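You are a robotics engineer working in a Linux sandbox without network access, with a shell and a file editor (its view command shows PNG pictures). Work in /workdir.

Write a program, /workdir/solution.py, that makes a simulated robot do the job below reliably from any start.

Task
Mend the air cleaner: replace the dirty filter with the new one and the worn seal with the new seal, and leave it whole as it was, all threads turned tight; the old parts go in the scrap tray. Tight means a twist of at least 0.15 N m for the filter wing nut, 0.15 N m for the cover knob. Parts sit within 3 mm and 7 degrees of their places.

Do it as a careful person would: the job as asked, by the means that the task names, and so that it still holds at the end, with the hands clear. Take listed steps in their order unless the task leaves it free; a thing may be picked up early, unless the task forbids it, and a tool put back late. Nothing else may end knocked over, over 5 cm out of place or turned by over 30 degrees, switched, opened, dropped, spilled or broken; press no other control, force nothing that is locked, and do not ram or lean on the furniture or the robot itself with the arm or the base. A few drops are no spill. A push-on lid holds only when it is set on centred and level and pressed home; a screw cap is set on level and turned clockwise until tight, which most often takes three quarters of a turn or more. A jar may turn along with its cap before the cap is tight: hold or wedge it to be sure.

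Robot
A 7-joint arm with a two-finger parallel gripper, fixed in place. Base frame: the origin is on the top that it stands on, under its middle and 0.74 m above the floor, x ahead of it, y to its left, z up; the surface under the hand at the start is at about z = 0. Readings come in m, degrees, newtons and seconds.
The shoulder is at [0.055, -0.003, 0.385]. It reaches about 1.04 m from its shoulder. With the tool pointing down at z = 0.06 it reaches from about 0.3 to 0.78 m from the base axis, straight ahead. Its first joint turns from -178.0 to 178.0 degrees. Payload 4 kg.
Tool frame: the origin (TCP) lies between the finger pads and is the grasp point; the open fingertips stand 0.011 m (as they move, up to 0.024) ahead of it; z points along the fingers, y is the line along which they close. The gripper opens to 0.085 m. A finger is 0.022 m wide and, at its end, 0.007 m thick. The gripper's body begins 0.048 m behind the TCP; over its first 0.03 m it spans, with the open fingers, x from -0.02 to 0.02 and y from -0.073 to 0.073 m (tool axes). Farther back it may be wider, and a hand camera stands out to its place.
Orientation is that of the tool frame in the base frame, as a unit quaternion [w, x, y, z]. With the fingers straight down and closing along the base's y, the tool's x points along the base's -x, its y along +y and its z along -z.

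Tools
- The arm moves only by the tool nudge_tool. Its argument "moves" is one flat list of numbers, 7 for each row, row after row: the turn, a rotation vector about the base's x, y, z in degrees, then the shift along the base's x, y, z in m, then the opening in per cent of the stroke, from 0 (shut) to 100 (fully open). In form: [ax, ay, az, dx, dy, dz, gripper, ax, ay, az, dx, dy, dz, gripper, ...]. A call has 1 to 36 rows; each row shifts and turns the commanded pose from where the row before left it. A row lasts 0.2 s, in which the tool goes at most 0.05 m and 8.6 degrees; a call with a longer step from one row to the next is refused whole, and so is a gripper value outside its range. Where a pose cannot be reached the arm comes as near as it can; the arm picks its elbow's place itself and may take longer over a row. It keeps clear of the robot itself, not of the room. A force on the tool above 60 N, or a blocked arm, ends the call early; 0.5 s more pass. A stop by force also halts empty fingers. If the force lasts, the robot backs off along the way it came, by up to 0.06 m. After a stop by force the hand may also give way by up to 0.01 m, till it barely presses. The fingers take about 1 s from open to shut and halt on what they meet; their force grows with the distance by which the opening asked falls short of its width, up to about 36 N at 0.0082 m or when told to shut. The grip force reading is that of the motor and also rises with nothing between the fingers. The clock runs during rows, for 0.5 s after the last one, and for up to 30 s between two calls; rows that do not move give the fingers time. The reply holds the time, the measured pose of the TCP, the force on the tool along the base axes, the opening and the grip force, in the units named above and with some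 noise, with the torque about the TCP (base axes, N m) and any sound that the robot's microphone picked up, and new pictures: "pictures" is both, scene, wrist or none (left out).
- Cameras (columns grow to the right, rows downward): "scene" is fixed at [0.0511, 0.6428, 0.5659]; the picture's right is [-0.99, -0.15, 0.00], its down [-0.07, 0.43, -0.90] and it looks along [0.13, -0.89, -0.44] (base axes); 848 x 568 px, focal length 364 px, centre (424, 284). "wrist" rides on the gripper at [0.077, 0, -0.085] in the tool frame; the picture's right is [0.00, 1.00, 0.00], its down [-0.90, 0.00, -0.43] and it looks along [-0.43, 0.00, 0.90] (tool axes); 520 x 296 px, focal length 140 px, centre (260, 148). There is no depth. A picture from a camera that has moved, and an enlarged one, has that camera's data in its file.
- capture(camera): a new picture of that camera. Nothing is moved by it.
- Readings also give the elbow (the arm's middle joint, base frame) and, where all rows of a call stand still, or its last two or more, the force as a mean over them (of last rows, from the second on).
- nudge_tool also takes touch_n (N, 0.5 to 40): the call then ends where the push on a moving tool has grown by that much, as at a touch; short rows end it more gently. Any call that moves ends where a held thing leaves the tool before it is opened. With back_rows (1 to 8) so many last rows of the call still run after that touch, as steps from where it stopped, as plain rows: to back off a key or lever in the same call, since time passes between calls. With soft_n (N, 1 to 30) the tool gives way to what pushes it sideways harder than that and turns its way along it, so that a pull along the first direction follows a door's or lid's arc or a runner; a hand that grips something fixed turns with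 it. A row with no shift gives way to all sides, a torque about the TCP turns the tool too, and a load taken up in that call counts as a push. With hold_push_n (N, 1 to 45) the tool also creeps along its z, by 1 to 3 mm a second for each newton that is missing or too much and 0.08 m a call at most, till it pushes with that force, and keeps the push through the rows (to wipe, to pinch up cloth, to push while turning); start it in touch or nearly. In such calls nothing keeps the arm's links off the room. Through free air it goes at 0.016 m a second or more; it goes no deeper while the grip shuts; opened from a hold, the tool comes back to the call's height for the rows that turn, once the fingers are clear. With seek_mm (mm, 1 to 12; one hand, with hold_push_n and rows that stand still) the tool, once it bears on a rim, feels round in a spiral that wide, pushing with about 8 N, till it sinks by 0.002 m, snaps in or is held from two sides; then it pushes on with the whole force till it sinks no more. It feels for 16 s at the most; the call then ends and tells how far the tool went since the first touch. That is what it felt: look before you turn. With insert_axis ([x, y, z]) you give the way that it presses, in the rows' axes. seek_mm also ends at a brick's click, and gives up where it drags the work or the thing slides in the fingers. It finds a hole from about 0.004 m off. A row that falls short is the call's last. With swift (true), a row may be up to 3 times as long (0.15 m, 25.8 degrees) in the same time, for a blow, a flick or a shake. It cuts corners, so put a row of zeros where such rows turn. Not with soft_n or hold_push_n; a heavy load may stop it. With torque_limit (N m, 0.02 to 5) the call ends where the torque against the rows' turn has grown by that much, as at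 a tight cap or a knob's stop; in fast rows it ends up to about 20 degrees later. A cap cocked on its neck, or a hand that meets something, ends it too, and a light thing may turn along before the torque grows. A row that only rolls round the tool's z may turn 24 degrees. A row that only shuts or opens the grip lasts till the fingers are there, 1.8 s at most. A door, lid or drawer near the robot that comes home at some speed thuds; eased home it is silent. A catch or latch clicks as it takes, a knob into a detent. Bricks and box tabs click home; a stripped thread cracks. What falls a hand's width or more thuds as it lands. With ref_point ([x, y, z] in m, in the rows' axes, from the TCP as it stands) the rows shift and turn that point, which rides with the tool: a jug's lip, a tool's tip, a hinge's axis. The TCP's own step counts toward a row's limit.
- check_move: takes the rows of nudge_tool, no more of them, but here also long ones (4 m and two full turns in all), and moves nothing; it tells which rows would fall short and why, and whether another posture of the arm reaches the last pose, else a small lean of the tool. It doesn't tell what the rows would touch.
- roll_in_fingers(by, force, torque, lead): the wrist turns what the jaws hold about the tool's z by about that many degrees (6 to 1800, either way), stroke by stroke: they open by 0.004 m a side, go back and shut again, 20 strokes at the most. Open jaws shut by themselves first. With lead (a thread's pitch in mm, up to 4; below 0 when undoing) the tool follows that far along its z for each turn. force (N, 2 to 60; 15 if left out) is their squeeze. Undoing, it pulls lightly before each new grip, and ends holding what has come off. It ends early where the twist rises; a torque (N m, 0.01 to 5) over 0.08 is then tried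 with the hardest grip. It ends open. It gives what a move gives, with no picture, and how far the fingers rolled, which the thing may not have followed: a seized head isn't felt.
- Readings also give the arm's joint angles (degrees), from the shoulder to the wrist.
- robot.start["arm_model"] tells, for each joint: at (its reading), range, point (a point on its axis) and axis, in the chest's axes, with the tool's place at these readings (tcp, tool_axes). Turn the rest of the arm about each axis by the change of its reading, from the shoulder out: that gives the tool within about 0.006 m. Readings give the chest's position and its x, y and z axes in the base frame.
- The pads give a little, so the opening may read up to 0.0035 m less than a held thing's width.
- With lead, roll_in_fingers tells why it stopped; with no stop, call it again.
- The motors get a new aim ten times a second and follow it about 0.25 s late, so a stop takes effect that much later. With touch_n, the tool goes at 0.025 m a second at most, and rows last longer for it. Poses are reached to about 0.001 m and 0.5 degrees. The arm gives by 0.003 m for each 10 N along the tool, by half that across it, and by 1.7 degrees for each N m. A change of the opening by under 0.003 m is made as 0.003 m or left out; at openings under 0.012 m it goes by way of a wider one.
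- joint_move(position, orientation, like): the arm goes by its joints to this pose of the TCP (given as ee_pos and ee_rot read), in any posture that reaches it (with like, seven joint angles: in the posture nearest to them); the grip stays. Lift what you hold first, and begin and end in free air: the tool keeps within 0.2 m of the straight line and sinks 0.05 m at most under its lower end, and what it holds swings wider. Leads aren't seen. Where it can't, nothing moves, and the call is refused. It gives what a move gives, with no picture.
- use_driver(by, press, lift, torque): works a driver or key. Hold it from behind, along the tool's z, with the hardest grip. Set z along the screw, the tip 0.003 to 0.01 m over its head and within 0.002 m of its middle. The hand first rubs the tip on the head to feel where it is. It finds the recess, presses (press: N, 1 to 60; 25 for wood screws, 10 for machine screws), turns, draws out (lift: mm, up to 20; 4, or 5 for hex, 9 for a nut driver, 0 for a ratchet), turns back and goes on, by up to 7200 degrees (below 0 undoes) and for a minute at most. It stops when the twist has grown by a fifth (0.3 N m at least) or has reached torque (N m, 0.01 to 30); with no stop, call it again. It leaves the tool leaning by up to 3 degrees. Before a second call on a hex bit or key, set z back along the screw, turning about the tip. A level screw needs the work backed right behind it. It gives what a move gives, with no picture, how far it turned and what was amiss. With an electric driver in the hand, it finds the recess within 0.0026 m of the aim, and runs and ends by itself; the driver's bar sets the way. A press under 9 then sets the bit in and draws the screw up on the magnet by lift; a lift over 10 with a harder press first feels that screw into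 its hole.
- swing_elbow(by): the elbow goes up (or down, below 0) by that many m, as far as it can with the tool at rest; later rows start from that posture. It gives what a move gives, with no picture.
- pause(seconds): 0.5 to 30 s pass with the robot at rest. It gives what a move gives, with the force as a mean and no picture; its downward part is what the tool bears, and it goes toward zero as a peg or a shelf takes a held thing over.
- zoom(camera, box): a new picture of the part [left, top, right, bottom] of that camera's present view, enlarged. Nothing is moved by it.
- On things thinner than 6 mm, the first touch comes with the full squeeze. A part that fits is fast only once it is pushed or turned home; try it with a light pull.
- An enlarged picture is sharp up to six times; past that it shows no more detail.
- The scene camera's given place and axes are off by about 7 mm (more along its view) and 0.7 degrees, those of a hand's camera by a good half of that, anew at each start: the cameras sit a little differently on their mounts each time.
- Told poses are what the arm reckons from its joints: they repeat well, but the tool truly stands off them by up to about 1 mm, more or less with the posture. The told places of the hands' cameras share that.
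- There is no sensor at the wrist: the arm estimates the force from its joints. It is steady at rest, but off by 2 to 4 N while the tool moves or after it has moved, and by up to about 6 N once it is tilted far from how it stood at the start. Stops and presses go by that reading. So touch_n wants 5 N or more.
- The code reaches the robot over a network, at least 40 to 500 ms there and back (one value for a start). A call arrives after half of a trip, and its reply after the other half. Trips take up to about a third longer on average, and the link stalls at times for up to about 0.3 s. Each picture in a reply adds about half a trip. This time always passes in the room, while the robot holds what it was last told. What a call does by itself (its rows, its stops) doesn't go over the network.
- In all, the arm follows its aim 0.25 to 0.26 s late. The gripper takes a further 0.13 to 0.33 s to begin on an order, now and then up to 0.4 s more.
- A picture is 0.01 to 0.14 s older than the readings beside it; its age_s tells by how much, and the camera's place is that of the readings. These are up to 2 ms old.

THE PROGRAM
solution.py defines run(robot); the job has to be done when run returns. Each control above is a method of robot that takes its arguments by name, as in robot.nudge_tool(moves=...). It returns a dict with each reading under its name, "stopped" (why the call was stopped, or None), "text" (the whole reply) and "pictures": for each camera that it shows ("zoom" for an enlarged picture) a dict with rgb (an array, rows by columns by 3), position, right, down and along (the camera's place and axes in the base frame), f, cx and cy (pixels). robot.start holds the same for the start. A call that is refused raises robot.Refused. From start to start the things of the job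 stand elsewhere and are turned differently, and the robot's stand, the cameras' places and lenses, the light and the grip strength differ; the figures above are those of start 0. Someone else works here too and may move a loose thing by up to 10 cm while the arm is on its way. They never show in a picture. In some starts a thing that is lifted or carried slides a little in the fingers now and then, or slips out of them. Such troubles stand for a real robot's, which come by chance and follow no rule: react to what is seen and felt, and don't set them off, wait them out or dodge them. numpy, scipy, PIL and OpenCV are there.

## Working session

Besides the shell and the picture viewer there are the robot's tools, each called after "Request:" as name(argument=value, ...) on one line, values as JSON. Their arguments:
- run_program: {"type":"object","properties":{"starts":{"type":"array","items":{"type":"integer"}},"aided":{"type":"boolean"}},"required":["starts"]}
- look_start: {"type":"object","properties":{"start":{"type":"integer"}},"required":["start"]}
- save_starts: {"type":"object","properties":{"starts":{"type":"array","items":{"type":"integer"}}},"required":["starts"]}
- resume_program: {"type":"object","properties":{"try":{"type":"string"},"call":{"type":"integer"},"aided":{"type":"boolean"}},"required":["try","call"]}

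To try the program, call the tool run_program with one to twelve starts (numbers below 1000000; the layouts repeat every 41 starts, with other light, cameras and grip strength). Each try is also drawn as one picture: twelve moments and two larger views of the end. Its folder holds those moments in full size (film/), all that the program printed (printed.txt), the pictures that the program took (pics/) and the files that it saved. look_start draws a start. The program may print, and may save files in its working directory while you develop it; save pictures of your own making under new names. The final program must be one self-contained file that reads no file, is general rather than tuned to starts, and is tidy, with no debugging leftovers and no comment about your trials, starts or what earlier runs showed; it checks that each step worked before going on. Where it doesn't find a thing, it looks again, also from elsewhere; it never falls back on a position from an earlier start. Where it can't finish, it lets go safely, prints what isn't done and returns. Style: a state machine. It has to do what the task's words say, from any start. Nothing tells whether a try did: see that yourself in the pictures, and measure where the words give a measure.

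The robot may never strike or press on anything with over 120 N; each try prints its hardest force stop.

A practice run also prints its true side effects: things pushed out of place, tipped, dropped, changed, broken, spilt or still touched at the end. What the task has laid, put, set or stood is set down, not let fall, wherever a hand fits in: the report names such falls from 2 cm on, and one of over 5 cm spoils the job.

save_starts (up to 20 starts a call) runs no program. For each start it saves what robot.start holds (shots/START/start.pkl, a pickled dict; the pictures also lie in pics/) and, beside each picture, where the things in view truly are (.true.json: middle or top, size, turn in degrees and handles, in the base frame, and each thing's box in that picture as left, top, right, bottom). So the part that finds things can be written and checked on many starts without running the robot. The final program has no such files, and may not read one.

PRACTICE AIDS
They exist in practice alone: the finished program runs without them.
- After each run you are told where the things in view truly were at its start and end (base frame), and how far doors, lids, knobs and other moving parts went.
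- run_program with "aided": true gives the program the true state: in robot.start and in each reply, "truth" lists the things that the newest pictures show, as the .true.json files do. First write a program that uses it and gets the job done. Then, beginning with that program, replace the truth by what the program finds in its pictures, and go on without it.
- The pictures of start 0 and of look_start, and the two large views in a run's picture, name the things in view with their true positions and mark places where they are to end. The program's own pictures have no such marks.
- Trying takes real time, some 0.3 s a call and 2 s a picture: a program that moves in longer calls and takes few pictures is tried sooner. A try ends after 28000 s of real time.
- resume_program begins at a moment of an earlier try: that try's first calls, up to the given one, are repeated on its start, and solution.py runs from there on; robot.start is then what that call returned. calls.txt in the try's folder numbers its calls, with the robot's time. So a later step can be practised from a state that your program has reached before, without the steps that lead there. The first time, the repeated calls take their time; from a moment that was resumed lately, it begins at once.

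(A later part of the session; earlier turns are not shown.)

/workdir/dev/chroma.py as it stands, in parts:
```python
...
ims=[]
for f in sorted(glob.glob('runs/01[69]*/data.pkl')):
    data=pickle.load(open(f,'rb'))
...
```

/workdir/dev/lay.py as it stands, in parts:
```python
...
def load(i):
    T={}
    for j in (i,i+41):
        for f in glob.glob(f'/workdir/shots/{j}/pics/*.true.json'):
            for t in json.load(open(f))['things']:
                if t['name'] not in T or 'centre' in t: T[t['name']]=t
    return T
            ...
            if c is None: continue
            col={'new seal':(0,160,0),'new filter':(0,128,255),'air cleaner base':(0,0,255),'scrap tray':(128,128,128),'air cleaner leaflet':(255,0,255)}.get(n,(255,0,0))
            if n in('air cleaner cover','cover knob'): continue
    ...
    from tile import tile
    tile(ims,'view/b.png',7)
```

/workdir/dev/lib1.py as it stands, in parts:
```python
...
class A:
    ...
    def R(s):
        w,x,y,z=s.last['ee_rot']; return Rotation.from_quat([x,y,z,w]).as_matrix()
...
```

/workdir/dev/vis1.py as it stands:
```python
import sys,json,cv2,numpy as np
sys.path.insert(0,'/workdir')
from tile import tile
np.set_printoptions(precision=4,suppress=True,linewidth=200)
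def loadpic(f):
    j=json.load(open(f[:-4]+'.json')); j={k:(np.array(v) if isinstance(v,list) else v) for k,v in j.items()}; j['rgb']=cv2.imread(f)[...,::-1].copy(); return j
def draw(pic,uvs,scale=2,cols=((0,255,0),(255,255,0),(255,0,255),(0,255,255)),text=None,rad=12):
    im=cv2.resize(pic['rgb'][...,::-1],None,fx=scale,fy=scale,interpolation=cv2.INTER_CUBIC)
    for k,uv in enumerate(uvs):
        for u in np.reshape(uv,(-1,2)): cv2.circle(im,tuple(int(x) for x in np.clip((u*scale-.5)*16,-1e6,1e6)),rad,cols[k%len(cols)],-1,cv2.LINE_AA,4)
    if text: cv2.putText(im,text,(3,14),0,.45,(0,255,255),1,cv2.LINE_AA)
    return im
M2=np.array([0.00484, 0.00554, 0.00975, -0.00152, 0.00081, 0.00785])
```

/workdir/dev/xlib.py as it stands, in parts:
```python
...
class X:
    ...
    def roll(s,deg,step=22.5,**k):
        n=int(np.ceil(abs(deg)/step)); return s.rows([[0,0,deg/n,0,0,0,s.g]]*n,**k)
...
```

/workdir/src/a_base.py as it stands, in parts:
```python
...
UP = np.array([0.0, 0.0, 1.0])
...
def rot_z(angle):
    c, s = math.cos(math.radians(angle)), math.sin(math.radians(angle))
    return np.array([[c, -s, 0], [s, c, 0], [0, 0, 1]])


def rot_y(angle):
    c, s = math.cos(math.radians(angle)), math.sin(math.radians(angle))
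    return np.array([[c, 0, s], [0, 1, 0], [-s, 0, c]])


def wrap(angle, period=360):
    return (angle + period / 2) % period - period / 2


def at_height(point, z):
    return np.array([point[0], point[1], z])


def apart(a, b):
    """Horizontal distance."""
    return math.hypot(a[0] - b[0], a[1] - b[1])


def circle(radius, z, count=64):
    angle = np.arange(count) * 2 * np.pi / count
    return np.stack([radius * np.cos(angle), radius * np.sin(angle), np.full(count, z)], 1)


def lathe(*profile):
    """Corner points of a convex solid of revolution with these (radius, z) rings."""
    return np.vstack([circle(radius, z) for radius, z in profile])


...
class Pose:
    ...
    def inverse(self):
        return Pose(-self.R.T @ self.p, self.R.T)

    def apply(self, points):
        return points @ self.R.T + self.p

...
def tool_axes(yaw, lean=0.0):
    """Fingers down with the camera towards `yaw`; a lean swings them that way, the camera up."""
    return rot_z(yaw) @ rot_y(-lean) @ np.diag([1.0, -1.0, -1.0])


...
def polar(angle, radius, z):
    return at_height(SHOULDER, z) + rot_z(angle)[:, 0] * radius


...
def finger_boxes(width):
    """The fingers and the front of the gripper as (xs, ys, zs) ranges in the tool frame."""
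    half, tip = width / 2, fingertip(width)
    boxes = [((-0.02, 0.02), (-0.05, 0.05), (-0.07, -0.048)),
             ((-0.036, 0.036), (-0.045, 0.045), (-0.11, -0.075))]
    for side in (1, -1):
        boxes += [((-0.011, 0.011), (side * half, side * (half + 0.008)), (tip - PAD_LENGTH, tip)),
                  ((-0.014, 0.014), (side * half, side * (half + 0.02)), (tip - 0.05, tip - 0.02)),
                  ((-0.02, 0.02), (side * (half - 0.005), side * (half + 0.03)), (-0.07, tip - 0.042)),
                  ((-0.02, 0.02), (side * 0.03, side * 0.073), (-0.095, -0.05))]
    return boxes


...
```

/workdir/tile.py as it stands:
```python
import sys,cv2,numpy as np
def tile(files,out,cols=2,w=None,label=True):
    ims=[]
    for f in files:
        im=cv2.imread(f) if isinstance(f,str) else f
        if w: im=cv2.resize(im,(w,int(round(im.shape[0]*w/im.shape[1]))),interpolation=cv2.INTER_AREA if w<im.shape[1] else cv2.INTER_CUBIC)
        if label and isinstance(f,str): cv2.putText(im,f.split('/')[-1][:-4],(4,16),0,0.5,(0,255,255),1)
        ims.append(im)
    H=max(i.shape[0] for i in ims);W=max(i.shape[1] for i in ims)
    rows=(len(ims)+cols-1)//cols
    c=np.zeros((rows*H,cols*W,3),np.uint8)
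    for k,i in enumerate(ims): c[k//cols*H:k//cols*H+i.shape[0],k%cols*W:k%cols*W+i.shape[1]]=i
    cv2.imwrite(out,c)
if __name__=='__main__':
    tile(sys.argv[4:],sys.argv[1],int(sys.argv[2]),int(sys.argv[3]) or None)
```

View /workdir/view/a.jpg

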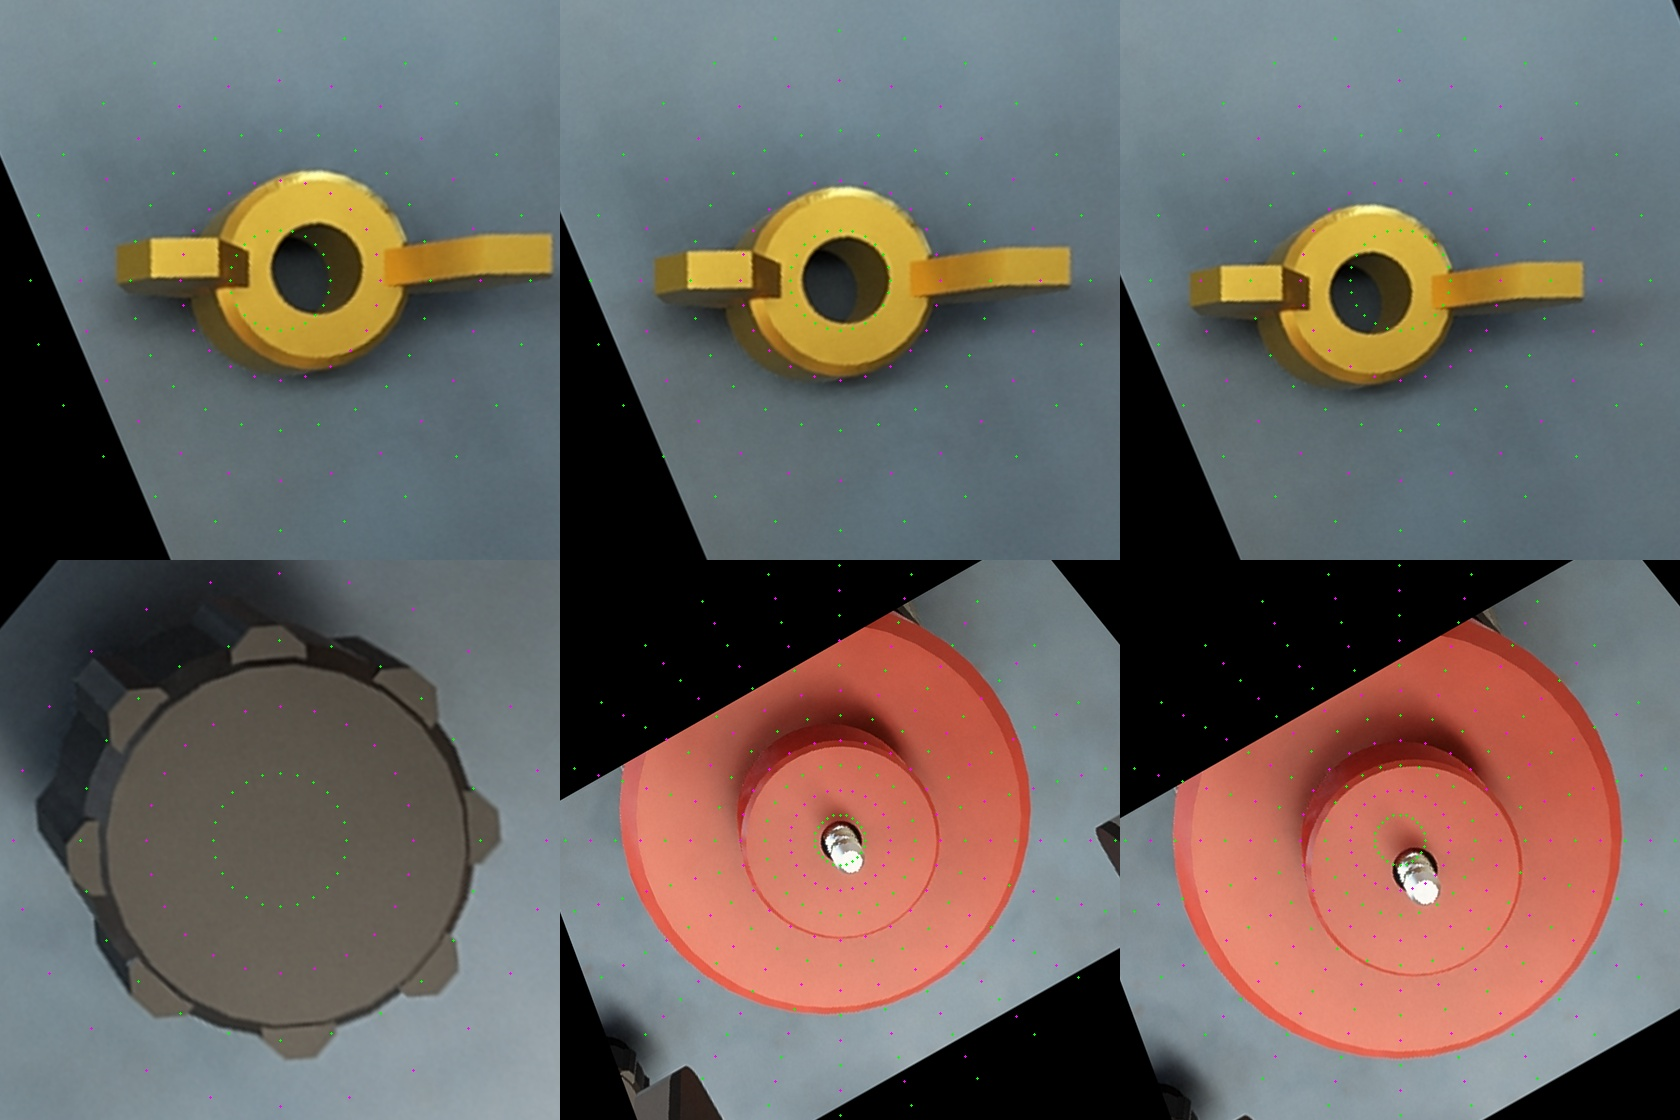

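```bash
cd /workdir && cat > src/b_parts.py <<'E'


# ---------------------------------------------------------------------------------------------
# The parts
# ---------------------------------------------------------------------------------------------

@dataclass(frozen=True, eq=False)
class Part:
    name: str
    radius: float
    height: float
    pieces: tuple              # convex solids that make up its outline
    rings: tuple               # other sharp circles: (radius, z, +1 if the tint is higher inside)
    tint: tuple                # weights of red, green and blue that set it off from its background
    hue: tuple                 # ranges of ln(R/G) and of ln(G/B) on it
    patch: tuple               # (inner radius, outer radius, z) of the ring that shows this hue
    seat: float = 0.0          # height of its underside when fitted
    grip_width: float = 0.0
    grip_level: float = 0.0    # how far above its underside the fingertips end
    squeeze: float = 0.0       # the opening to ask for when holding it
    leans: tuple = (0,)        # leans of the hand that can work it on the stud, best first
    lead: float = 0.0          # pitch of its thread
    period: float = 0.0        # the turn after which it looks the same, 0 if round


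def knob_ribs():
    rib = np.vstack([box((0.013,), (-0.003, 0.003), (0.012, 0.0218)),
                     box((0.0162,), (-0.0011, 0.0011), (0.012, 0.0218))])
    return tuple(rib @ rot_z(angle).T for angle in range(0, 360, 45))


def nut_wings():
    wing = np.array([(x, y, z) for y in (-0.0017, 0.0017) for x, z in
                     ((0.007, 0.002), (0.007, 0.009), (0.0115, 0.017), (0.018, 0.017), (0.02, 0.012))])
    return wing, wing @ rot_z(180).T


def seal(name, tint, hue):
    return Part(name, 0.023, 0.010, (lathe((0.023, 0), (0.023, 0.010)),), ((0.0133, 0.010, -1),),
                tint, hue, (0.014, 0.022, 0.008), seat=0.030, grip_width=0.046, grip_level=0.002,
                squeeze=0.041, leans=(30, 40, 50, 58, -30))


def filter_element(name, hue):
    return Part(name, 0.029, 0.048, (lathe((0.029, 0.045), (0.029, 0.048)),), ((0.0047, 0.048, -1),),
                (1, 0, -1), hue, (0.008, 0.027, 0.048), seat=0.040, grip_width=0.058,
                grip_level=0.034, leans=(0, 15, 25, 35, 45, -20))


TAN = ((0.10, 0.55), (0.15, 0.70))
NEW_SEAL = seal("new seal", (-1, 1.5, -0.5), ((-2.5, -0.25), (0.08, 1.2)))
WORN_SEAL = seal("worn seal", (1, 0, -1), TAN)
NEW_FILTER = filter_element("new filter", ((0.45, 1.5), (0.55, 2.5)))
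DIRTY_FILTER = filter_element("dirty filter", TAN)
NUT = Part("wing nut", 0.020, 0.017,
           (lathe((0.0095, 0), (0.0095, 0.0078), (0.0083, 0.009)), *nut_wings()), (),
           (0.3, 0.7, -1), ((0.0, 0.55), (0.65, 3.0)), (0.005, 0.010, 0.008), seat=0.088,
           grip_width=0.019, grip_level=0.0017, lead=0.00125, period=180)
COVER = Part("cover", 0.0495, 0.098,
             (lathe((0.0497, 0.002), (0.046, 0.080), (0.042, 0.084)),
              lathe((0.020, 0.084), (0.020, 0.097), (0.019, 0.098))), ((0.004, 0.098, -1),),
             (1, -0.7, -0.3), ((0.45, 2.5), (-0.3, 0.55)), (0.022, 0.042, 0.06), seat=0.030,
             grip_width=0.040, grip_level=0.0862)
KNOB = Part("knob", 0.016, 0.023,
            (lathe((0.0143, 0.012), (0.0143, 0.022), (0.0134, 0.023)), *knob_ribs()), (),
            (0.4, 0, -1), ((-0.15, 0.25), (-0.10, 0.30)), (0.0, 0.013, 0.020), seat=0.128,
            grip_width=0.030, grip_level=0.008, lead=0.001, period=45)
PAN = Part("base", 0.053, 0.040, (), ((0.050, 0.030, 1), (0.051, 0.040, -1)),
           (0.33, 0.33, 0.33), ((-0.12, 0.30), (-0.10, 0.35)), (0.015, 0.058, 0.025))

STUD_TIP = 0.137
PLATE_RADIUS = 0.10
TRAY_SIZE, TRAY_HEIGHT, TRAY_WALL, TRAY_FLOOR = np.array([0.19, 0.14]), 0.03, 0.01, 0.004
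E
cat > src/c_vision.py <<'E'


# ---------------------------------------------------------------------------------------------
# Seeing
# ---------------------------------------------------------------------------------------------

def sample(image, pixels):
    """Interpolate an image at an array of (column, row) places; zero outside it."""
    pixels = (pixels - 0.5).astype(np.float32)
    return cv2.remap(image, pixels[..., 0], pixels[..., 1], cv2.INTER_LINEAR)


def ramp(value, low, high):
    return np.clip((value - low) / (high - low), 0, 1)


def band(value, limits, soft=0.06):
    return ramp(value, limits[0] - soft, limits[0] + soft) * ramp(value, limits[1] + soft, limits[1] - soft)


class View:
    """A picture with its camera.  A wrist view also knows which pixels the hand hides."""

    def __init__(self, picture, mount=None, width=None):
        self.rgb = cv2.GaussianBlur(picture["rgb"].astype(np.float32), (0, 0), 0.7)
        self.focal, self.centre = picture["f"], np.array([picture["cx"], picture["cy"]])
        axes = np.stack([picture["right"], picture["down"], picture["along"]], 1)
        self.camera = self.told = Pose(np.array(picture["position"]), Rotation.from_matrix(axes).as_matrix())
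        self.width = width
        self.clear = np.ones(self.rgb.shape[:2], np.float32)
        logs = np.log(self.rgb + 6)
        self.light = logs.mean(-1)
        self.red_green, self.green_blue = logs[..., 0] - logs[..., 1], logs[..., 1] - logs[..., 2]
        if mount is not None:
            self.remount(mount)

    @property
    def hand(self):
        return self.told @ CAMERA_IN_TOOL.inverse()

    def shift_camera(self, mount):
        """Correct the told camera by `mount`: a shift and a rotation vector in its own axes."""
        self.camera = self.told @ Pose(mount[:3], Rotation.from_rotvec(mount[3:]).as_matrix())

    def remount(self, mount):
        self.shift_camera(mount)
        self.clear[:] = 1
        for ranges in finger_boxes(self.width):
            self.hide(self.hand.apply(box(*ranges)))

    def hide(self, points):
        corners = cv2.convexHull(np.clip(self.project(points), -3000, 3000).astype(np.int32))
        cv2.fillConvexPoly(self.clear, corners, 0)
        cv2.polylines(self.clear, [corners], True, 0, 5)

    def project(self, points):
        local = (points - self.camera.p) @ self.camera.R
        return self.centre + self.focal * local[..., :2] / np.maximum(local[..., 2:], 1e-3)

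    def pixel_size(self, point):
        return max((point - self.camera.p) @ self.camera.R[:, 2], 0.02) / self.focal

    def coloured_like(self, part):
        return (band(self.red_green, part.hue[0]) * band(self.green_blue, part.hue[1])).astype(np.float32)

    def bench_top(self):
        """How much each pixel looks like the bare bench, the bluest broad surface within reach."""
        blue = cv2.GaussianBlur(-self.red_green - self.green_blue, (0, 0), 0.8)
        spots = self.project(np.array([[polar(angle, radius, 0) for angle in range(-110, 111, 2)]
                                       for radius in np.arange(0.2, 0.85, 0.02)]))
        seen = sample(self.clear, spots) > 0.99
        if seen.sum() < 50:
            return np.zeros_like(blue)
        blues, lights = sample(blue, spots)[seen], sample(self.light, spots)[seen]
        level = np.median(blues[blues > np.percentile(blues, 92) - 0.12])
        light = np.median(lights[blues > level - 0.1])
        return (band(blue - level, (-0.16, 0.3), 0.04) * ramp(self.light - light, 0.65, 0.5)
                * self.clear).astype(np.float32)


class Grid:
    """Square cells over a stretch of the bench; arrays on it are indexed [y, x]."""

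    def __init__(self, middle, half, step):
        self.step = step
        self.xs, self.ys = (m + np.arange(-h, h + step / 2, step) for m, h in
                            zip(middle[:2], np.broadcast_to(half, 2)))
        self.x, self.y = np.meshgrid(self.xs, self.ys)

    def points(self, z=0.0):
        return np.stack([self.x, self.y, np.full(self.x.shape, z)], -1)

    def distance(self, point):
        return np.hypot(self.x - point[0], self.y - point[1])

    def pixels(self, points):
        return (points[..., :2] - (self.xs[0], self.ys[0])) / self.step + 0.5

    def best(self, score):
        cell = np.unravel_index(np.argmax(score), score.shape)
        return np.array([self.x[cell], self.y[cell], 0.0]), float(score[cell])


def mean_over(kernel, values, valid):
    """Mean of the valid values under a kernel at every cell, and the share that was valid."""
    kernel = kernel.astype(np.float32) / kernel.sum()
    share = cv2.filter2D(valid, -1, kernel, borderType=cv2.BORDER_CONSTANT)
    total = cv2.filter2D(values * valid, -1, kernel, borderType=cv2.BORDER_CONSTANT)
    return total / np.maximum(share, 0.05), share


def colour_match(view, part, grid, support):
    """For each cell, how well the part standing there explains the colours; NaN where unseen."""
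    inner, outer, z = part.patch
    margin = PLATE_RADIUS if part is PAN else part.radius * 1.1
    reach = Grid((0, 0), math.ceil(margin * 1.5 / grid.step) * grid.step, grid.step).distance((0, 0))
    pixels = view.project(grid.points(support + z))
    colour, valid = sample(view.coloured_like(part), pixels), sample(view.clear, pixels)
    inside, share = mean_over((reach >= inner) & (reach <= outer), colour, valid)
    around, _ = mean_over((reach >= margin) & (reach <= margin * 1.5), colour, valid)
    return np.where(share > 0.6, inside - around, np.nan)


def agreed(scores):
    """Per cell the mean of the two best views, so that a hidden view does no harm."""
    ranked = -np.sort(-np.array(scores), axis=0)
    best = np.nan_to_num(ranked[0], nan=-1.0)
    if len(scores) == 1:
        return best
    return (best + np.where(np.isnan(ranked[1]), 0.6 * best, ranked[1])) / 2


def outline(view, part, pose, spacing=5):
    """Points on the part's visible edges (own frame), with the picture direction of falling tint."""
    eye = pose.inverse().apply(view.camera.p)
    hulls, points, normals = [], [np.zeros((0, 3))], [np.zeros((0, 2))]
    for piece in part.pieces:
        pixels = view.project(pose.apply(piece))
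        order = cv2.convexHull(pixels.astype(np.float32), returnPoints=False)[:, 0]
        hulls.append((piece[order], pixels[order]))

    def uncovered(found, skip=None):
        pixels = view.project(pose.apply(found))
        keep = np.ones(len(found), bool)
        for index, (_, hull) in enumerate(hulls):
            if index != skip:
                contour = hull.astype(np.float32)
                keep &= [cv2.pointPolygonTest(contour, tuple(map(float, p)), True) < -1.5 for p in pixels]
        return keep

    for index, (corners, pixels) in enumerate(hulls):
        sides = np.roll(pixels, -1, 0) - pixels
        lengths = np.linalg.norm(sides, axis=1) + 1e-9
        ends = np.cumsum(lengths)
        along = np.arange(spacing / 2, ends[-1], spacing)
        side = np.searchsorted(ends, along)
        share = (1 - (ends[side] - along) / lengths[side])[:, None]
        found = corners[side] * (1 - share) + np.roll(corners, -1, 0)[side] * share
        normal = sides[side][:, ::-1] * (1, -1) / lengths[side][:, None]
        normal *= np.sign(np.sum((pixels[side] - pixels.mean(0)) * normal, 1))[:, None]
        keep = uncovered(found, index) if len(found) else np.zeros(0, bool)
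        points.append(found[keep])
        normals.append(normal[keep])
    for radius, z, sign in part.rings:
        count = int(np.clip(2 * np.pi * radius / view.pixel_size(pose.p) / spacing, 12, 120))
        found = circle(radius, z, count)
        pixels = view.project(pose.apply(found))
        normal = (np.roll(pixels, -1, 0) - np.roll(pixels, 1, 0))[:, ::-1] * (1, -1)
        normal *= sign * np.sign(np.sum((pixels - pixels.mean(0)) * normal, 1))[:, None]
        normal /= np.linalg.norm(normal, axis=1, keepdims=True) + 1e-9
        # A bore's wall shows only where it faces the camera, its dark depth only where it does not.
        facing = np.sum((found - eye)[:, :2] * found[:, :2], 1) / radius / abs(eye[2] - z)
        keep = facing > 0.05 if part is PAN else (facing < 0.05) | (radius < 0.01)
        points.append(found[keep])
        normals.append(normal[keep])
    points, normals = np.vstack(points), np.vstack(normals)
    if len(points):
        keep = sample(view.clear, view.project(pose.apply(points))[None])[0] > 0.99
        points, normals = points[keep], normals[keep]
    return points, normals


def trace(view, part, pose, reach):
    """Find the picture's edges within `reach` (m) of the part's outline.

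    Returns the model points, the pixels found for them, their normals and which ones are sharp.
    """
    points, normals = outline(view, part, pose)
    if not len(points):
        return points, normals, normals, np.zeros(0, bool)
    pixels = view.project(pose.apply(points))
    span = max(2.0, reach / view.pixel_size(pose.apply(UP * part.height)))
    steps = np.arange(-span - 1, span + 1.01, 0.5)
    places = pixels[:, None] + normals[:, None] * steps[:, None]
    profile = sample(view.rgb @ np.float32(part.tint), places)
    valid = sample(view.clear, places) > 0.99
    fall = (profile[:, :-4] - profile[:, 4:]) * (valid[:, :-4] & valid[:, 4:])
    steps = steps[2:-2]
    peak = np.clip(np.argmax(fall * (1 - 0.4 * (steps / span) ** 2), 1), 1, len(steps) - 2)
    before, top, after = (fall[np.arange(len(peak)), peak + k] for k in (-1, 0, 1))
    offset = steps[peak] + 0.25 * np.clip((before - after) / np.minimum(before - 2 * top + after, -1e-6), -2, 2)
    sharp = (top > 3.5) & (top >= before) & (top >= after)
    return points, pixels + normals * offset[:, None], normals, sharp


def misfit(view, pose, traced):
    """Distances (mm) from the outline at this pose to the traced edges."""
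    points, pixels, normals, sharp = traced
    error = np.sum((view.project(pose.apply(points)) - pixels) * normals, 1)
    return (error * view.pixel_size(pose.apply(points.mean(0))) * 1000)[sharp] if len(points) else error


def fit_outline(view, part, place, spreads, reach):
    """Adjust the numbers that `place` turns into a pose until the outline lies on the picture's edges.

    `spreads` says how far from zero each number is likely to be.  Returns the numbers and the share
    of the outline that the picture bears out.
    """
    spreads = np.array(spreads, float)
    scaled = np.zeros(len(spreads))
    for stage in (reach, reach / 2, reach / 4, 0.001, 0.001):
        traced = trace(view, part, place(scaled * spreads), stage)
        if traced[3].sum() < 10:
            return scaled * spreads, 0.0
        scaled = least_squares(lambda x: np.r_[misfit(view, place(x * spreads), traced), 0.3 * x], scaled,
                               loss="cauchy", f_scale=max(0.25, stage * 200), max_nfev=25).x
    pose = place(scaled * spreads)
    traced = trace(view, part, pose, 0.002)
    close = abs(misfit(view, pose, traced)) < max(0.5, 700 * view.pixel_size(pose.p))
    return scaled * spreads, close.sum() / max(len(traced[3]), 25)


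def best_turn(view, part, place):
    """The turn about its own axis at which a part that is not round covers most of its colour."""
    if not part.period:
        return 0.0
    probes = np.array([[piece[piece[:, 2] > piece[:, 2].max() - 1e-4].mean(0) * (stretch, stretch, 1)
                        for piece in part.pieces[1:] for stretch in (0.95, 1.05)]])
    colour = view.coloured_like(part) * view.clear
    turns = np.arange(-part.period / 2, part.period / 2, 1.5)
    scores = [sample(colour, view.project((place @ Pose(np.zeros(3), rot_z(turn))).apply(probes))).mean()
              for turn in turns]
    return float(turns[np.argmax(ndimage.gaussian_filter1d(scores, 2, mode="wrap"))])


def measure_standing(view, part, near, within):
    """Pose of a part that stands upright at the height of `near`, and how sure that is (0 to 1)."""
    grid = Grid(near, within + 2 * part.radius + 0.05 * (part is PAN), max(0.001, part.radius / 14))
    score = np.nan_to_num(colour_match(view, part, grid, near[2]), nan=-1.0)
    spot, match = grid.best(np.where(grid.distance(near) <= within, score, -1))
    spot[2] = near[2]
    if match < 0.2:
        return Pose(spot), 0.0
    turn = best_turn(view, part, Pose(spot))

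    def place(x):
        return Pose(spot + (x[0], x[1], 0), rot_z(turn + x[2]))

    numbers, sure = fit_outline(view, part, place, (0.01, 0.01, 15), max(0.004, part.radius / 5))
    return place(numbers), sure


def measure_held(view, part, expected):
    """Pose in the tool frame of the part between the pads, and how sure that is (0 to 1)."""
    pivot = expected.apply(UP * (part.grip_level + part.height) / 2)
    hand = view.hand
    turn = best_turn(view, part, hand @ expected)

    def in_hand(x):
        swing = Pose(pivot + (x[0], x[1], x[2]), rot_y(x[3])) @ Pose(-pivot)
        return swing @ expected @ Pose(np.zeros(3), rot_z(turn + x[4]))

    results = [fit_outline(view, part, lambda x: hand @ in_hand(x), (0.003, 0.0007, 0.002, 1.5, 10), reach)
               for reach in (0.002, 0.008)]
    numbers, sure = max(results, key=lambda result: result[1])
    return in_hand(numbers), sure


def calibrate_mount(views, spot):
    """Find the wrist camera's true seat, and the cover's place, from several views of the cover."""
    spreads = np.array([0.004] * 3 + [0.006] * 3 + [0.03] * 2)
    scaled = np.zeros(8)

    def settle(x):
        for view in views:
            view.shift_camera((x * spreads)[:6])
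        return Pose(spot + (*(x * spreads)[6:], 0))

    def errors(x, traced):
        pose = settle(x)
        return np.concatenate([misfit(view, pose, edges) for view, edges in zip(views, traced)] + [x])

    for reach in (0.016, 0.008, 0.004, 0.0015, 0.001):
        traced = [trace(view, COVER, settle(scaled), reach) for view in views]
        scaled = least_squares(errors, scaled, args=(traced,), loss="cauchy", f_scale=max(0.4, reach * 200)).x
    pose = settle(scaled)
    sure = min(np.sum(abs(misfit(view, pose, edges)) < 0.6) / max(len(edges[3]), 25)
               for view, edges in zip(views, traced))
    return (scaled * spreads)[:6], pose.p, sure


def tray_match(views, grid, blocked):
    """Best (pose, score) for the tray: a patch of its size that is not bench, with bench around it."""
    pixels = [view.project(grid.points(TRAY_HEIGHT / 2)) for view in views]
    valid = sum(sample(view.clear, uv) for view, uv in zip(views, pixels))
    bench = sum(sample(view.bench_top(), uv) for view, uv in zip(views, pixels)) / np.maximum(valid, 1e-3)
    valid = np.minimum(valid, 1) * ~blocked
    cells = Grid((0, 0), math.ceil(0.16 / grid.step) * grid.step, grid.step).points()
    best = Pose(np.zeros(3)), -1.0
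    for yaw in range(0, 180, 3):
        beyond = (abs((cells @ rot_z(yaw))[..., :2]) - TRAY_SIZE / 2).max(-1)
        inside, share = mean_over(beyond < -0.004, bench, valid)
        around, rim = mean_over((beyond > 0.004) & (beyond < 0.03), bench, valid)
        spot, score = grid.best(np.where((share > 0.6) & (rim > 0.5), around - inside, -1))
        if score > best[1]:
            best = Pose(spot, rot_z(yaw)), score
    return best
E
cat > dev/t_fit.py <<'E'
import sys,time,pickle,glob; sys.path.insert(0,'dev')
from vis1 import *
exec(''.join(open(f'src/{n}.py').read() for n in ('a_base','b_parts','c_vision')))
P='runs/013_start2/pics/%s_zoom.png'; Q='runs/007_start2/pics/%s_zoom.png'; R_='runs/011_start2/pics/%s_zoom.png'; S='runs/005_start2/pics/%s_zoom.png'
c=np.array([.502,-.226,0]); ims=[]
def out(pic,v,part,pose,txt):
    t=trace(v,part,pose,.001); im=draw(pic,[v.project(pose.apply(t[0]))],1.07,text=txt,rad=14)
    m=cv2.resize(v.clear,im.shape[1::-1]); im[m<.5]//=2; im[m<.5]+=np.uint8([60,0,0]); ims.append(im); print(txt)
for f,part,near,w in ((P%179,NUT,[.365,-.275,0],.049),(Q%'029',KNOB,[.445,-.355,0],.085),(Q%'033',COVER,c+[.005,0,.03],.085),(P%197,WORN_SEAL,c+[0,.005,.03],.061),(P%197,PAN,c,.061),
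    (P%183,DIRTY_FILTER,c+[0,0,.04],.085),(P%249,NEW_FILTER,c+[0,0,.04],.085),(Q%'046',NUT,c+[0,0,.088],.085),(S%'004',KNOB,c+[0,0,.128],.085)):
    pic=loadpic(f); v=View(pic,M2,w); t=time.time(); pose,sure=measure_standing(v,part,np.array(near),.02)
    out(pic,v,part,pose,'%s %s yaw %.0f sure %.2f %.2fs'%(part.name,(pose.p*1e3).round(1),pose.yaw,sure,time.time()-t))
for f,part,w,tcp,lean in ((S%'008',KNOB,.029,.032,0),(Q%'036',COVER,.039,.109,0),(P%243,NUT,.0187,.0255,0),(P%231,NEW_FILTER,.057,.056,0),(P%186,DIRTY_FILTER,.057,.056,0),(P%203,WORN_SEAL,.0454,.027,30)):
    pic=loadpic(f); v=View(pic,M2,w); e=Pose(np.array([-.003*(lean>0),0,tcp]),tool_axes(0,lean)).inverse(); t=time.time(); h,sure=measure_held(v,part,e); g=h.inverse()
    out(pic,v,part,v.hand@h,'%s %s axis %s sure %.2f %.2fs'%(part.name,((h.p-e.p)*1e3).round(1),np.degrees(np.cross(h.R[:,2],e.R[:,2])[1]).round(1),sure,time.time()-t))
tile(ims,'view/a.jpg',3)
E
python3 dev/t_fit.py
```

```text
wing nut [ 369.7 -270.7    0. ] yaw -50 sure 0.63 0.03s
knob [ 442.1 -359.     0. ] yaw -0 sure 0.00 0.00s
cover [ 501.8 -226.1   30. ] yaw 6 sure 0.94 0.03s
worn seal [ 501.5 -226.1   30. ] yaw 8 sure 0.95 0.02s
base [ 506.9 -251.3    0. ] yaw 4 sure 0.10 0.04s
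dirty filter [ 501.5 -225.9   40. ] yaw -12 sure 0.95 0.02s
new filter [ 498.3 -227.9   40. ] yaw -1 sure 0.30 0.03s
wing nut [ 501.9 -226.6   88. ] yaw -67 sure 0.56 0.02s
knob [ 502.4 -227.8  128. ] yaw -35 sure 0.00 0.02s
knob [ 0.6  0.2 -0.5] axis -23.4 sure 0.45 0.13s
cover [-0.1  0.1 -1.2] axis -0.3 sure 0.94 0.06s
wing nut [-1.2 -0.1 -0.4] axis -0.7 sure 1.00 0.05s
new filter [-1.2  0.  -0.9] axis 0.5 sure 0.91 0.04s
dirty filter [-0.2 -0.  -0.2] axis 1.0 sure 0.88 0.04s
worn seal [-0.9  0.1  0. ] axis 0.1 sure 0.74 0.04s
```

View /workdir/view/a.jpg

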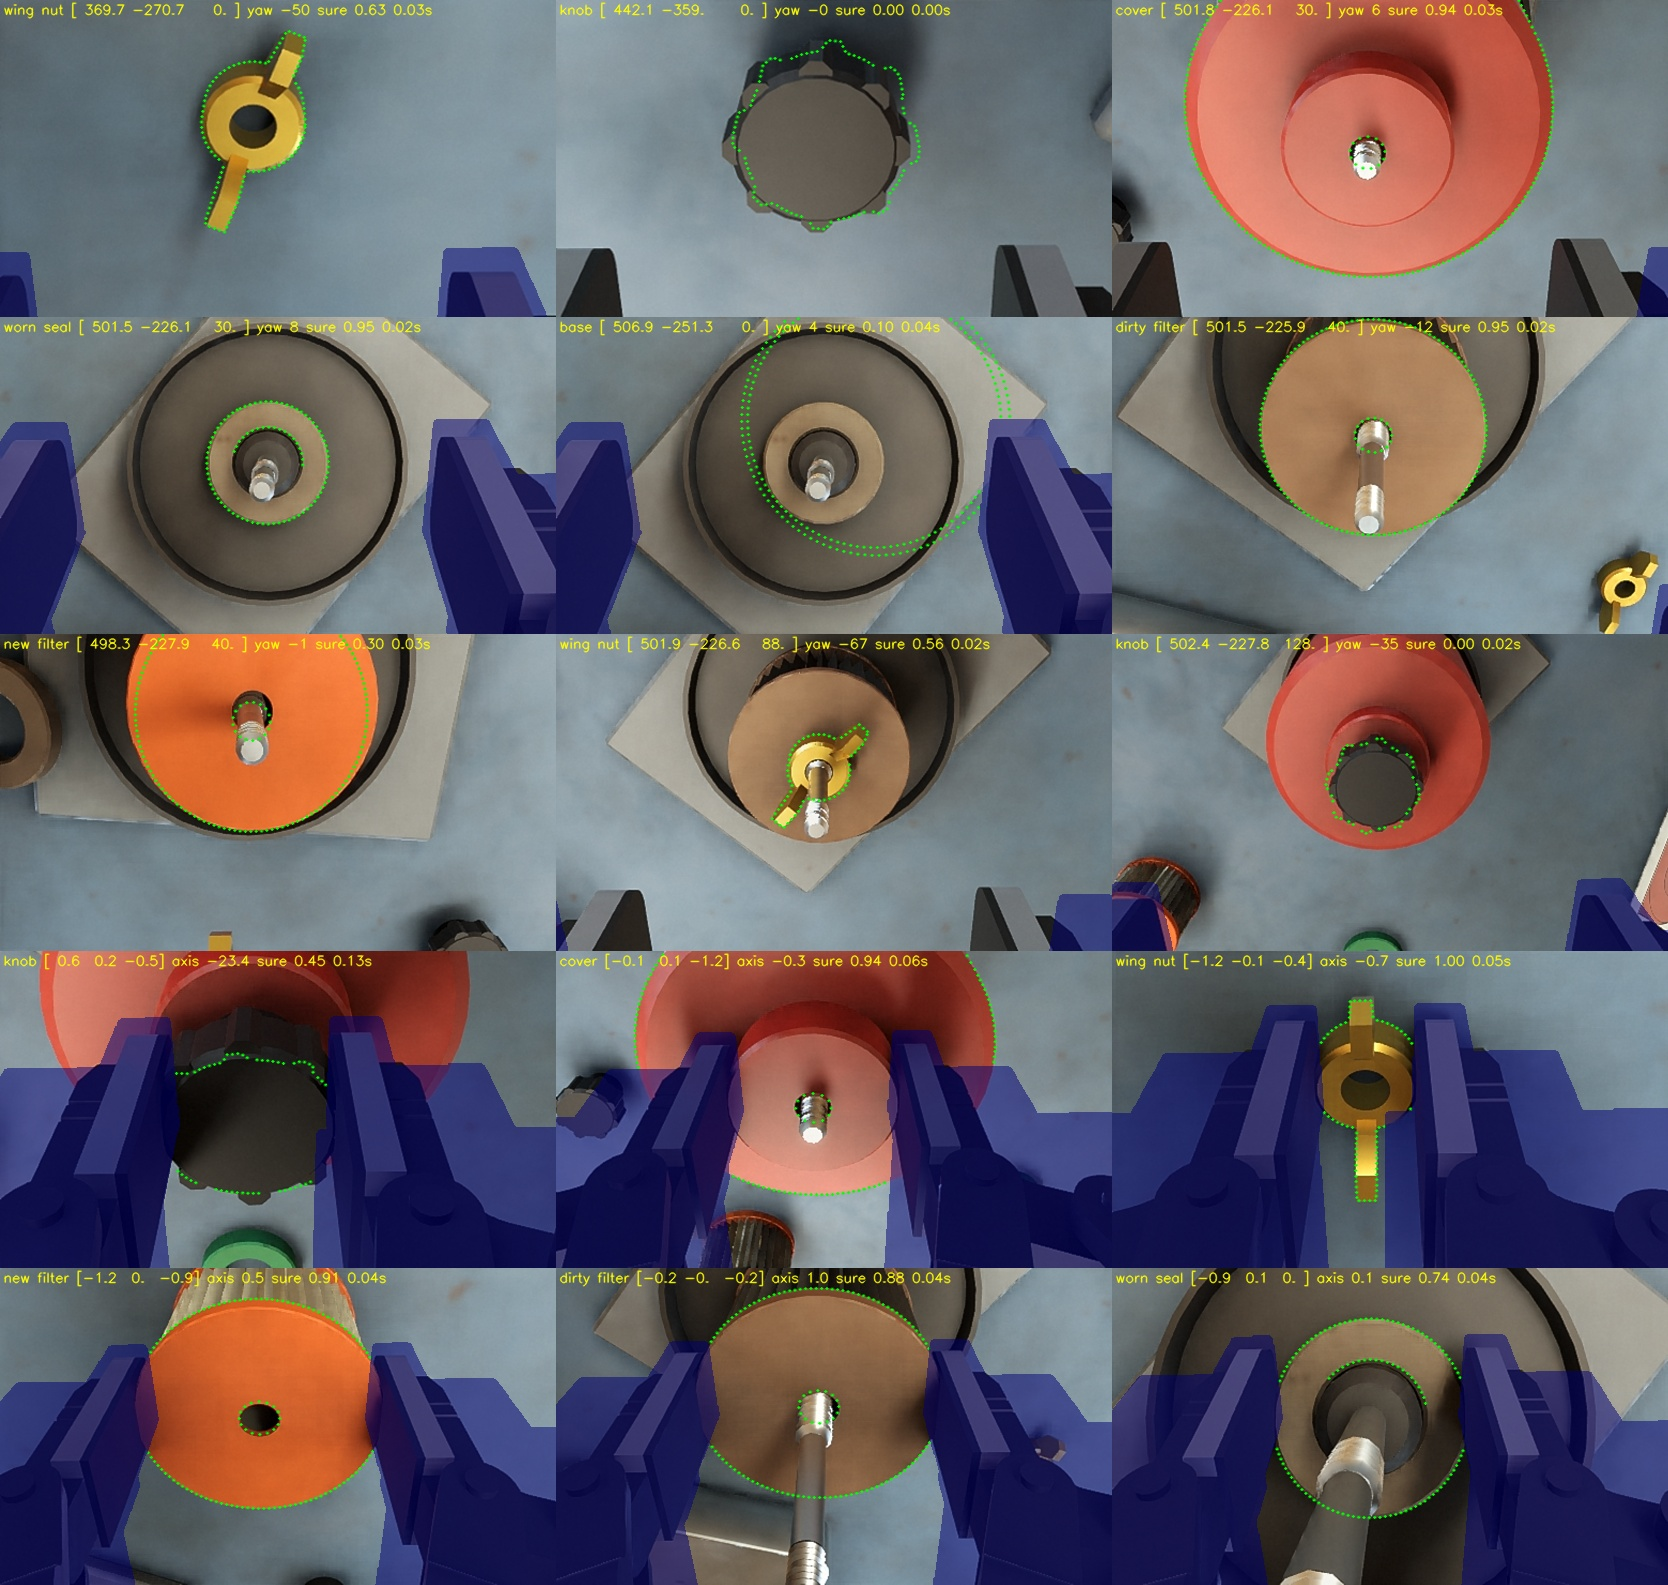

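```bash
cd /workdir && python3 - <<'E'
import re
s=open('src/c_vision.py').read()
a=s.index('def best_turn'); b=s.index('def calibrate_mount')
new='''def best_overlay(view, part, poses, shifts):
    """The pose and the shift, of those given, that lay the outline best on the picture's edges."""
    step = np.linalg.norm(shifts[1] - shifts[0]) / view.pixel_size(poses[0].p)
    tint = cv2.GaussianBlur(view.rgb @ np.float32(part.tint), (0, 0), max(0.8, 0.5 * step))
    fall = -np.dstack([cv2.Sobel(tint, -1, 1, 0), cv2.Sobel(tint, -1, 0, 1)]) / 8
    fall *= (view.clear / np.sqrt((fall ** 2).sum(-1) + (4 / max(2, step)) ** 2))[..., None]
    best = -1.0, poses[0], shifts[0]
    for pose in poses:
        points, normals = outline(view, part, pose, spacing=8)
        if len(points) >= 10:
            agreement = (sample(fall, view.project(pose.apply(points) + shifts[:, None])) * normals).sum(-1)
            scores = (np.maximum(agreement, 0) ** 3).mean(1)
            if scores.max() > best[0]:
                best = scores.max(), pose, shifts[scores.argmax()]
    return best[1:]


def turns_of(part, pose):
    """The poses that a part which is not round could be in, turned about its own axis."""
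    turns = np.arange(-part.period / 2, part.period / 2, 5) if part.period else [0]
    return [pose @ Pose(np.zeros(3), rot_z(turn)) for turn in turns]


def has_colour(view, part, pose):
    inner, outer, z = part.patch
    pixels = view.project(pose.apply(circle((inner + outer) / 2, z if part is PAN else part.top_face)))[None]
    seen = sample(view.clear, pixels)
    return (sample(view.coloured_like(part), pixels) * seen).sum() > 0.3 * seen.sum() > 0


def measure_standing(view, part, near, within):
    """Pose of a part that stands upright at the height of `near`, and how sure that is (0 to 1)."""
    step = max(0.001, within / 20)
    shifts = Grid((0, 0), within, step).points().reshape(-1, 3)
    guess, shift = best_overlay(view, part, turns_of(part, Pose(near)), shifts)

    def place(x):
        return Pose(near + shift + (x[0], x[1], 0), guess.R @ rot_z(x[2]))

    numbers, sure = fit_outline(view, part, place, (0.005, 0.005, 8), 0.002 + step)
    return place(numbers), sure * has_colour(view, part, place(numbers))


def measure_held(view, part, expected):
    """Pose in the tool frame of the part between the pads, and how sure that is (0 to 1)."""
    hand = view.hand
    pivot = expected.apply(UP * (part.grip_level + part.height) / 2)
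    results = []
    for span in (0.002, 0.012):
        slides = Grid((0, 0), span, 0.001).points().reshape(-1, 3)[:, (0, 2, 1)]
        guess, shift = best_overlay(view, part, turns_of(part, hand @ expected), slides @ hand.R.T)

        def in_hand(x):
            swing = Pose(pivot + shift @ hand.R + x[:3], rot_y(x[3])) @ Pose(-pivot)
            return swing @ hand.inverse() @ guess @ Pose(np.zeros(3), rot_z(x[4]))

        numbers, sure = fit_outline(view, part, lambda x: hand @ in_hand(x),
                                    (0.003, 0.0007, 0.002, 1.5, 8), 0.0025)
        results.append((in_hand(numbers), sure * has_colour(view, part, hand @ in_hand(numbers))))
        if results[-1][1] > 0.75:
            break
    return max(results, key=lambda result: result[1])


'''
s=s[:a]+new+s[b:]
s=s.replace("z if part is PAN else part.top_face","z")
open('src/c_vision.py','w').write(s)
s=open('src/a_base.py').read()
s=s.replace("((-0.02, 0.02), (side * (half - 0.005), side * (half + 0.03)), (-0.07, tip - 0.042))","((-0.019, 0.019), (side * (half + 0.002), side * (half + 0.03)), (-0.07, tip - 0.045))")
open('src/a_base.py','w').write(s)
s=open('src/b_parts.py').read()
s=s.replace("*knob_ribs()), (),\n            (0.4, 0, -1), ((-0.15, 0.25), (-0.10, 0.30))","*knob_ribs()), (),\n            (0, -0.4, -0.6), ((-0.20, 0.30), (-0.20, 0.35))")
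s=s.replace("(0.022, 0.042, 0.06)","(0.026, 0.042, 0.07)").replace("((-0.12, 0.30), (-0.10, 0.35)), (0.015, 0.058, 0.025))","((-0.20, 0.35), (-0.20, 0.40)), (0.025, 0.058, 0.030))")
open('src/b_parts.py','w').write(s)
s=open('dev/t_fit.py').read()
s=s.replace("(S%'008',KNOB,.029,.032,0),","").replace("(P%249,NEW_FILTER,c+[0,0,.04],.085),","(Q%'046',PAN,c,.085),").replace(",(S%'004',KNOB,c+[0,0,.128],.085)","")
open('dev/t_fit.py','w').write(s)
E
python3 dev/t_fit.py
cat > dev/t_sur.py <<'E'
import sys,time,pickle,glob; sys.path.insert(0,'dev')
from vis1 import *
import lay
exec(''.join(open(f'src/{n}.py').read() for n in ('a_base','b_parts','c_vision')))
ims=[]
for f in sorted(glob.glob('runs/01[69]*/data.pkl')):
    data=pickle.load(open(f,'rb')); n=int(f.split('start')[1].split('/')[0]); T=lay.load(n%41); t0=time.time()
    P=[z for _,_,z in data['cal']]; P=[P[i] for i in ((0,2,6,8) if len(P)>6 else (0,2,3,4))]
    V=[View(s['wrist'],np.zeros(6),.085) for s in data['survey']]; SV=View(data['start']['scene'])
    g=Grid((.25,0),(.9,1.05),.005)
    spot,sc=g.best(agreed([colour_match(v,COVER,g,.03) for v in (V[0],SV)])); txt='%d cover1 %.0f %.2f'%(n,apart(spot,data['c'])*1e3,sc)
    spot,sc=g.best(agreed([colour_match(v,COVER,g,.03) for v in V])); txt+=' cover %.0f %.2f'%(apart(spot,data['c'])*1e3,sc)
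    mount,c,sure=calibrate_mount([View(p,np.zeros(6),.085) for p in P],at_height(spot,.03)); txt+=' cal %.1f %.2f'%(apart(c,data['c'])*1e3,sure)
    for v in V: v.remount(mount)
    for part in (NEW_SEAL,NEW_FILTER):
        S=agreed([colour_match(v,part,g,0) for v in V+[SV]]); spot,sc=g.best(S); tr=T[part.name]['centre']
        _,s2=g.best(np.where(g.distance(tr)>.04,S,-1)); txt+=' | %s %.0f %.2f 2nd %.2f'%(part.name,apart(spot,tr)*1e3,sc,s2)
    g2=Grid((.25,0),(.9,1.05),.008); pose,sc=tray_match(V,g2,g2.distance(c)<.09); t=T['scrap tray']; tr=t.get('centre',t.get('top'))
    _,s2=tray_match(V,g2,(g2.distance(c)<.09)|(g2.distance(tr)<.1))
    txt+=' | tray %.0f %.0f %.2f 2nd %.2f'%(apart(pose.p,tr)*1e3,wrap(pose.yaw-t['yaw'],180),sc,s2)
    print(txt,'%.1fs'%(time.time()-t0))
    pix=[v.project(g2.points()) for v in V]; val=sum(sample(v.clear,u) for v,u in zip(V,pix)); b=[sample(v.bench_top(),u) for v,u in zip(V,pix)]
    im=np.dstack([np.max(b,0),sum(b)/np.maximum(val,.01),val<.5])[::-1]*255; im=im.astype(np.uint8).copy(); cv2.putText(im,str(n),(2,14),0,.5,(255,255,255)); ims.append(im)
tile(ims,'view/b.png',7)
E
python3 dev/t_sur.py
```

```text
wing nut [ 369.7 -270.7    0. ] yaw -50 sure 0.64 0.39s
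knob [ 441.5 -360.8    0. ] yaw 3 sure 0.60 0.16s
cover [ 501.7 -226.1   30. ] yaw 0 sure 0.96 0.04s
worn seal [ 501.5 -226.1   30. ] yaw 6 sure 0.97 0.03s
base [ 501.5 -226.1    0. ] yaw 0 sure 0.97 0.05s
dirty filter [ 501.5 -225.9   40. ] yaw -8 sure 0.95 0.04s
base [ 500.8 -226.     0. ] yaw -0 sure 0.58 0.05s
wing nut [ 501.9 -226.6   88. ] yaw -67 sure 0.63 0.19s
cover [-0.2  0.1 -1.1] axis -0.2 sure 0.91 0.03s
wing nut [-1.5 -0.1  0.2] axis -0.6 sure 1.00 0.05s
new filter [-1.3  0.  -0.8] axis 0.6 sure 0.90 0.03s
dirty filter [-0.3 -0.  -0.1] axis 1.0 sure 0.88 0.03s
worn seal [-1.   0.1  0.2] axis 0.2 sure 0.73 0.05s
0 cover1 163 0.62 cover 4 0.89 cal 1.7 0.62 | new seal 1 0.90 2nd 0.38 | new filter 7 0.61 2nd 0.23 | tray 7 0 0.96 2nd 0.46 3.0s
1 cover1 13 0.72 cover 6 0.93 cal 1.2 0.81 | new seal 4 0.95 2nd 0.27 | new filter 3 0.75 2nd 0.30 | tray 4 0 0.99 2nd 0.52 3.0s
14 cover1 8 0.79 cover 6 0.90 cal 0.7 0.77 | new seal 4 0.97 2nd 0.23 | new filter 4 0.85 2nd 0.47 | tray 7 0 0.92 2nd 0.66 3.0s
26 cover1 38 0.80 cover 2 0.93 cal 0.4 0.76 | new seal 1 0.94 2nd 0.35 | new filter 8 0.72 2nd 0.40 | tray 7 0 0.91 2nd 0.55 3.0s
30 cover1 94 0.62 cover 2 0.79 cal 1.0 0.76 | new seal 2 0.75 2nd 0.34 | new filter 8 0.74 2nd 0.62 | tray 4 0 0.93 2nd 0.53 3.0s
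32 cover1 11 0.67 cover 6 0.96 cal 1.0 0.72 | new seal 3 0.94 2nd 0.24 | new filter 7 0.70 2nd 0.30 | tray 3 0 0.94 2nd 0.62 3.1s
36 cover1 70 0.61 cover 5 0.80 cal 1.4 0.77 | new seal 1 0.94 2nd 0.40 | new filter 9 0.67 2nd 0.37 | tray 2 0 0.95 2nd 0.49 3.0s
38 cover1 2 0.66 cover 9 0.88 cal 2.2 0.76 | new seal 6 0.92 2nd 0.33 | new filter 7 0.81 2nd 0.42 | tray 8 0 0.97 2nd 0.65 3.1s
6 cover1 113 0.63 cover 3 0.97 cal 0.8 0.79 | new seal 1 0.92 2nd 0.26 | new filter 4 0.76 2nd 0.31 | tray 3 0 0.97 2nd 0.58 3.1s
9 cover1 2 0.67 cover 3 0.91 cal 1.8 0.67 | new seal 3 0.95 2nd 0.26 | new filter 3 0.76 2nd 0.58 | tray 2 0 0.84 2nd 0.58 3.1s
17 cover1 24 0.72 cover 2 0.88 cal 1.7 0.63 | new seal 3 0.95 2nd 0.40 | new filter 4 0.78 2nd 0.34 | tray 4 0 0.94 2nd 0.51 3.1s
2 cover1 28 0.80 cover 8 0.91 cal 1.3 0.73 | new seal 4 0.93 2nd 0.41 | new filter 5 0.83 2nd 0.34 | tray 3 0 0.96 2nd 0.63 3.1s
28 cover1 24 0.79 cover 5 0.80 cal 1.4 0.72 | new seal 1 0.92 2nd 0.33 | new filter 4 0.65 2nd 0.56 | tray 8 0 0.86 2nd 0.63 3.0s
3 cover1 6 0.86 cover 6 0.98 cal 1.5 0.79 | new seal 3 0.94 2nd 0.39 | new filter 5 0.83 2nd 0.34 | tray 1 0 0.70 2nd 0.69 3.1s
31 cover1 7 0.77 cover 8 0.94 cal 1.2 0.72 | new seal 4 0.92 2nd 0.31 | new filter 8 0.74 2nd 0.48 | tray 4 0 0.97 2nd 0.54 3.0s
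```

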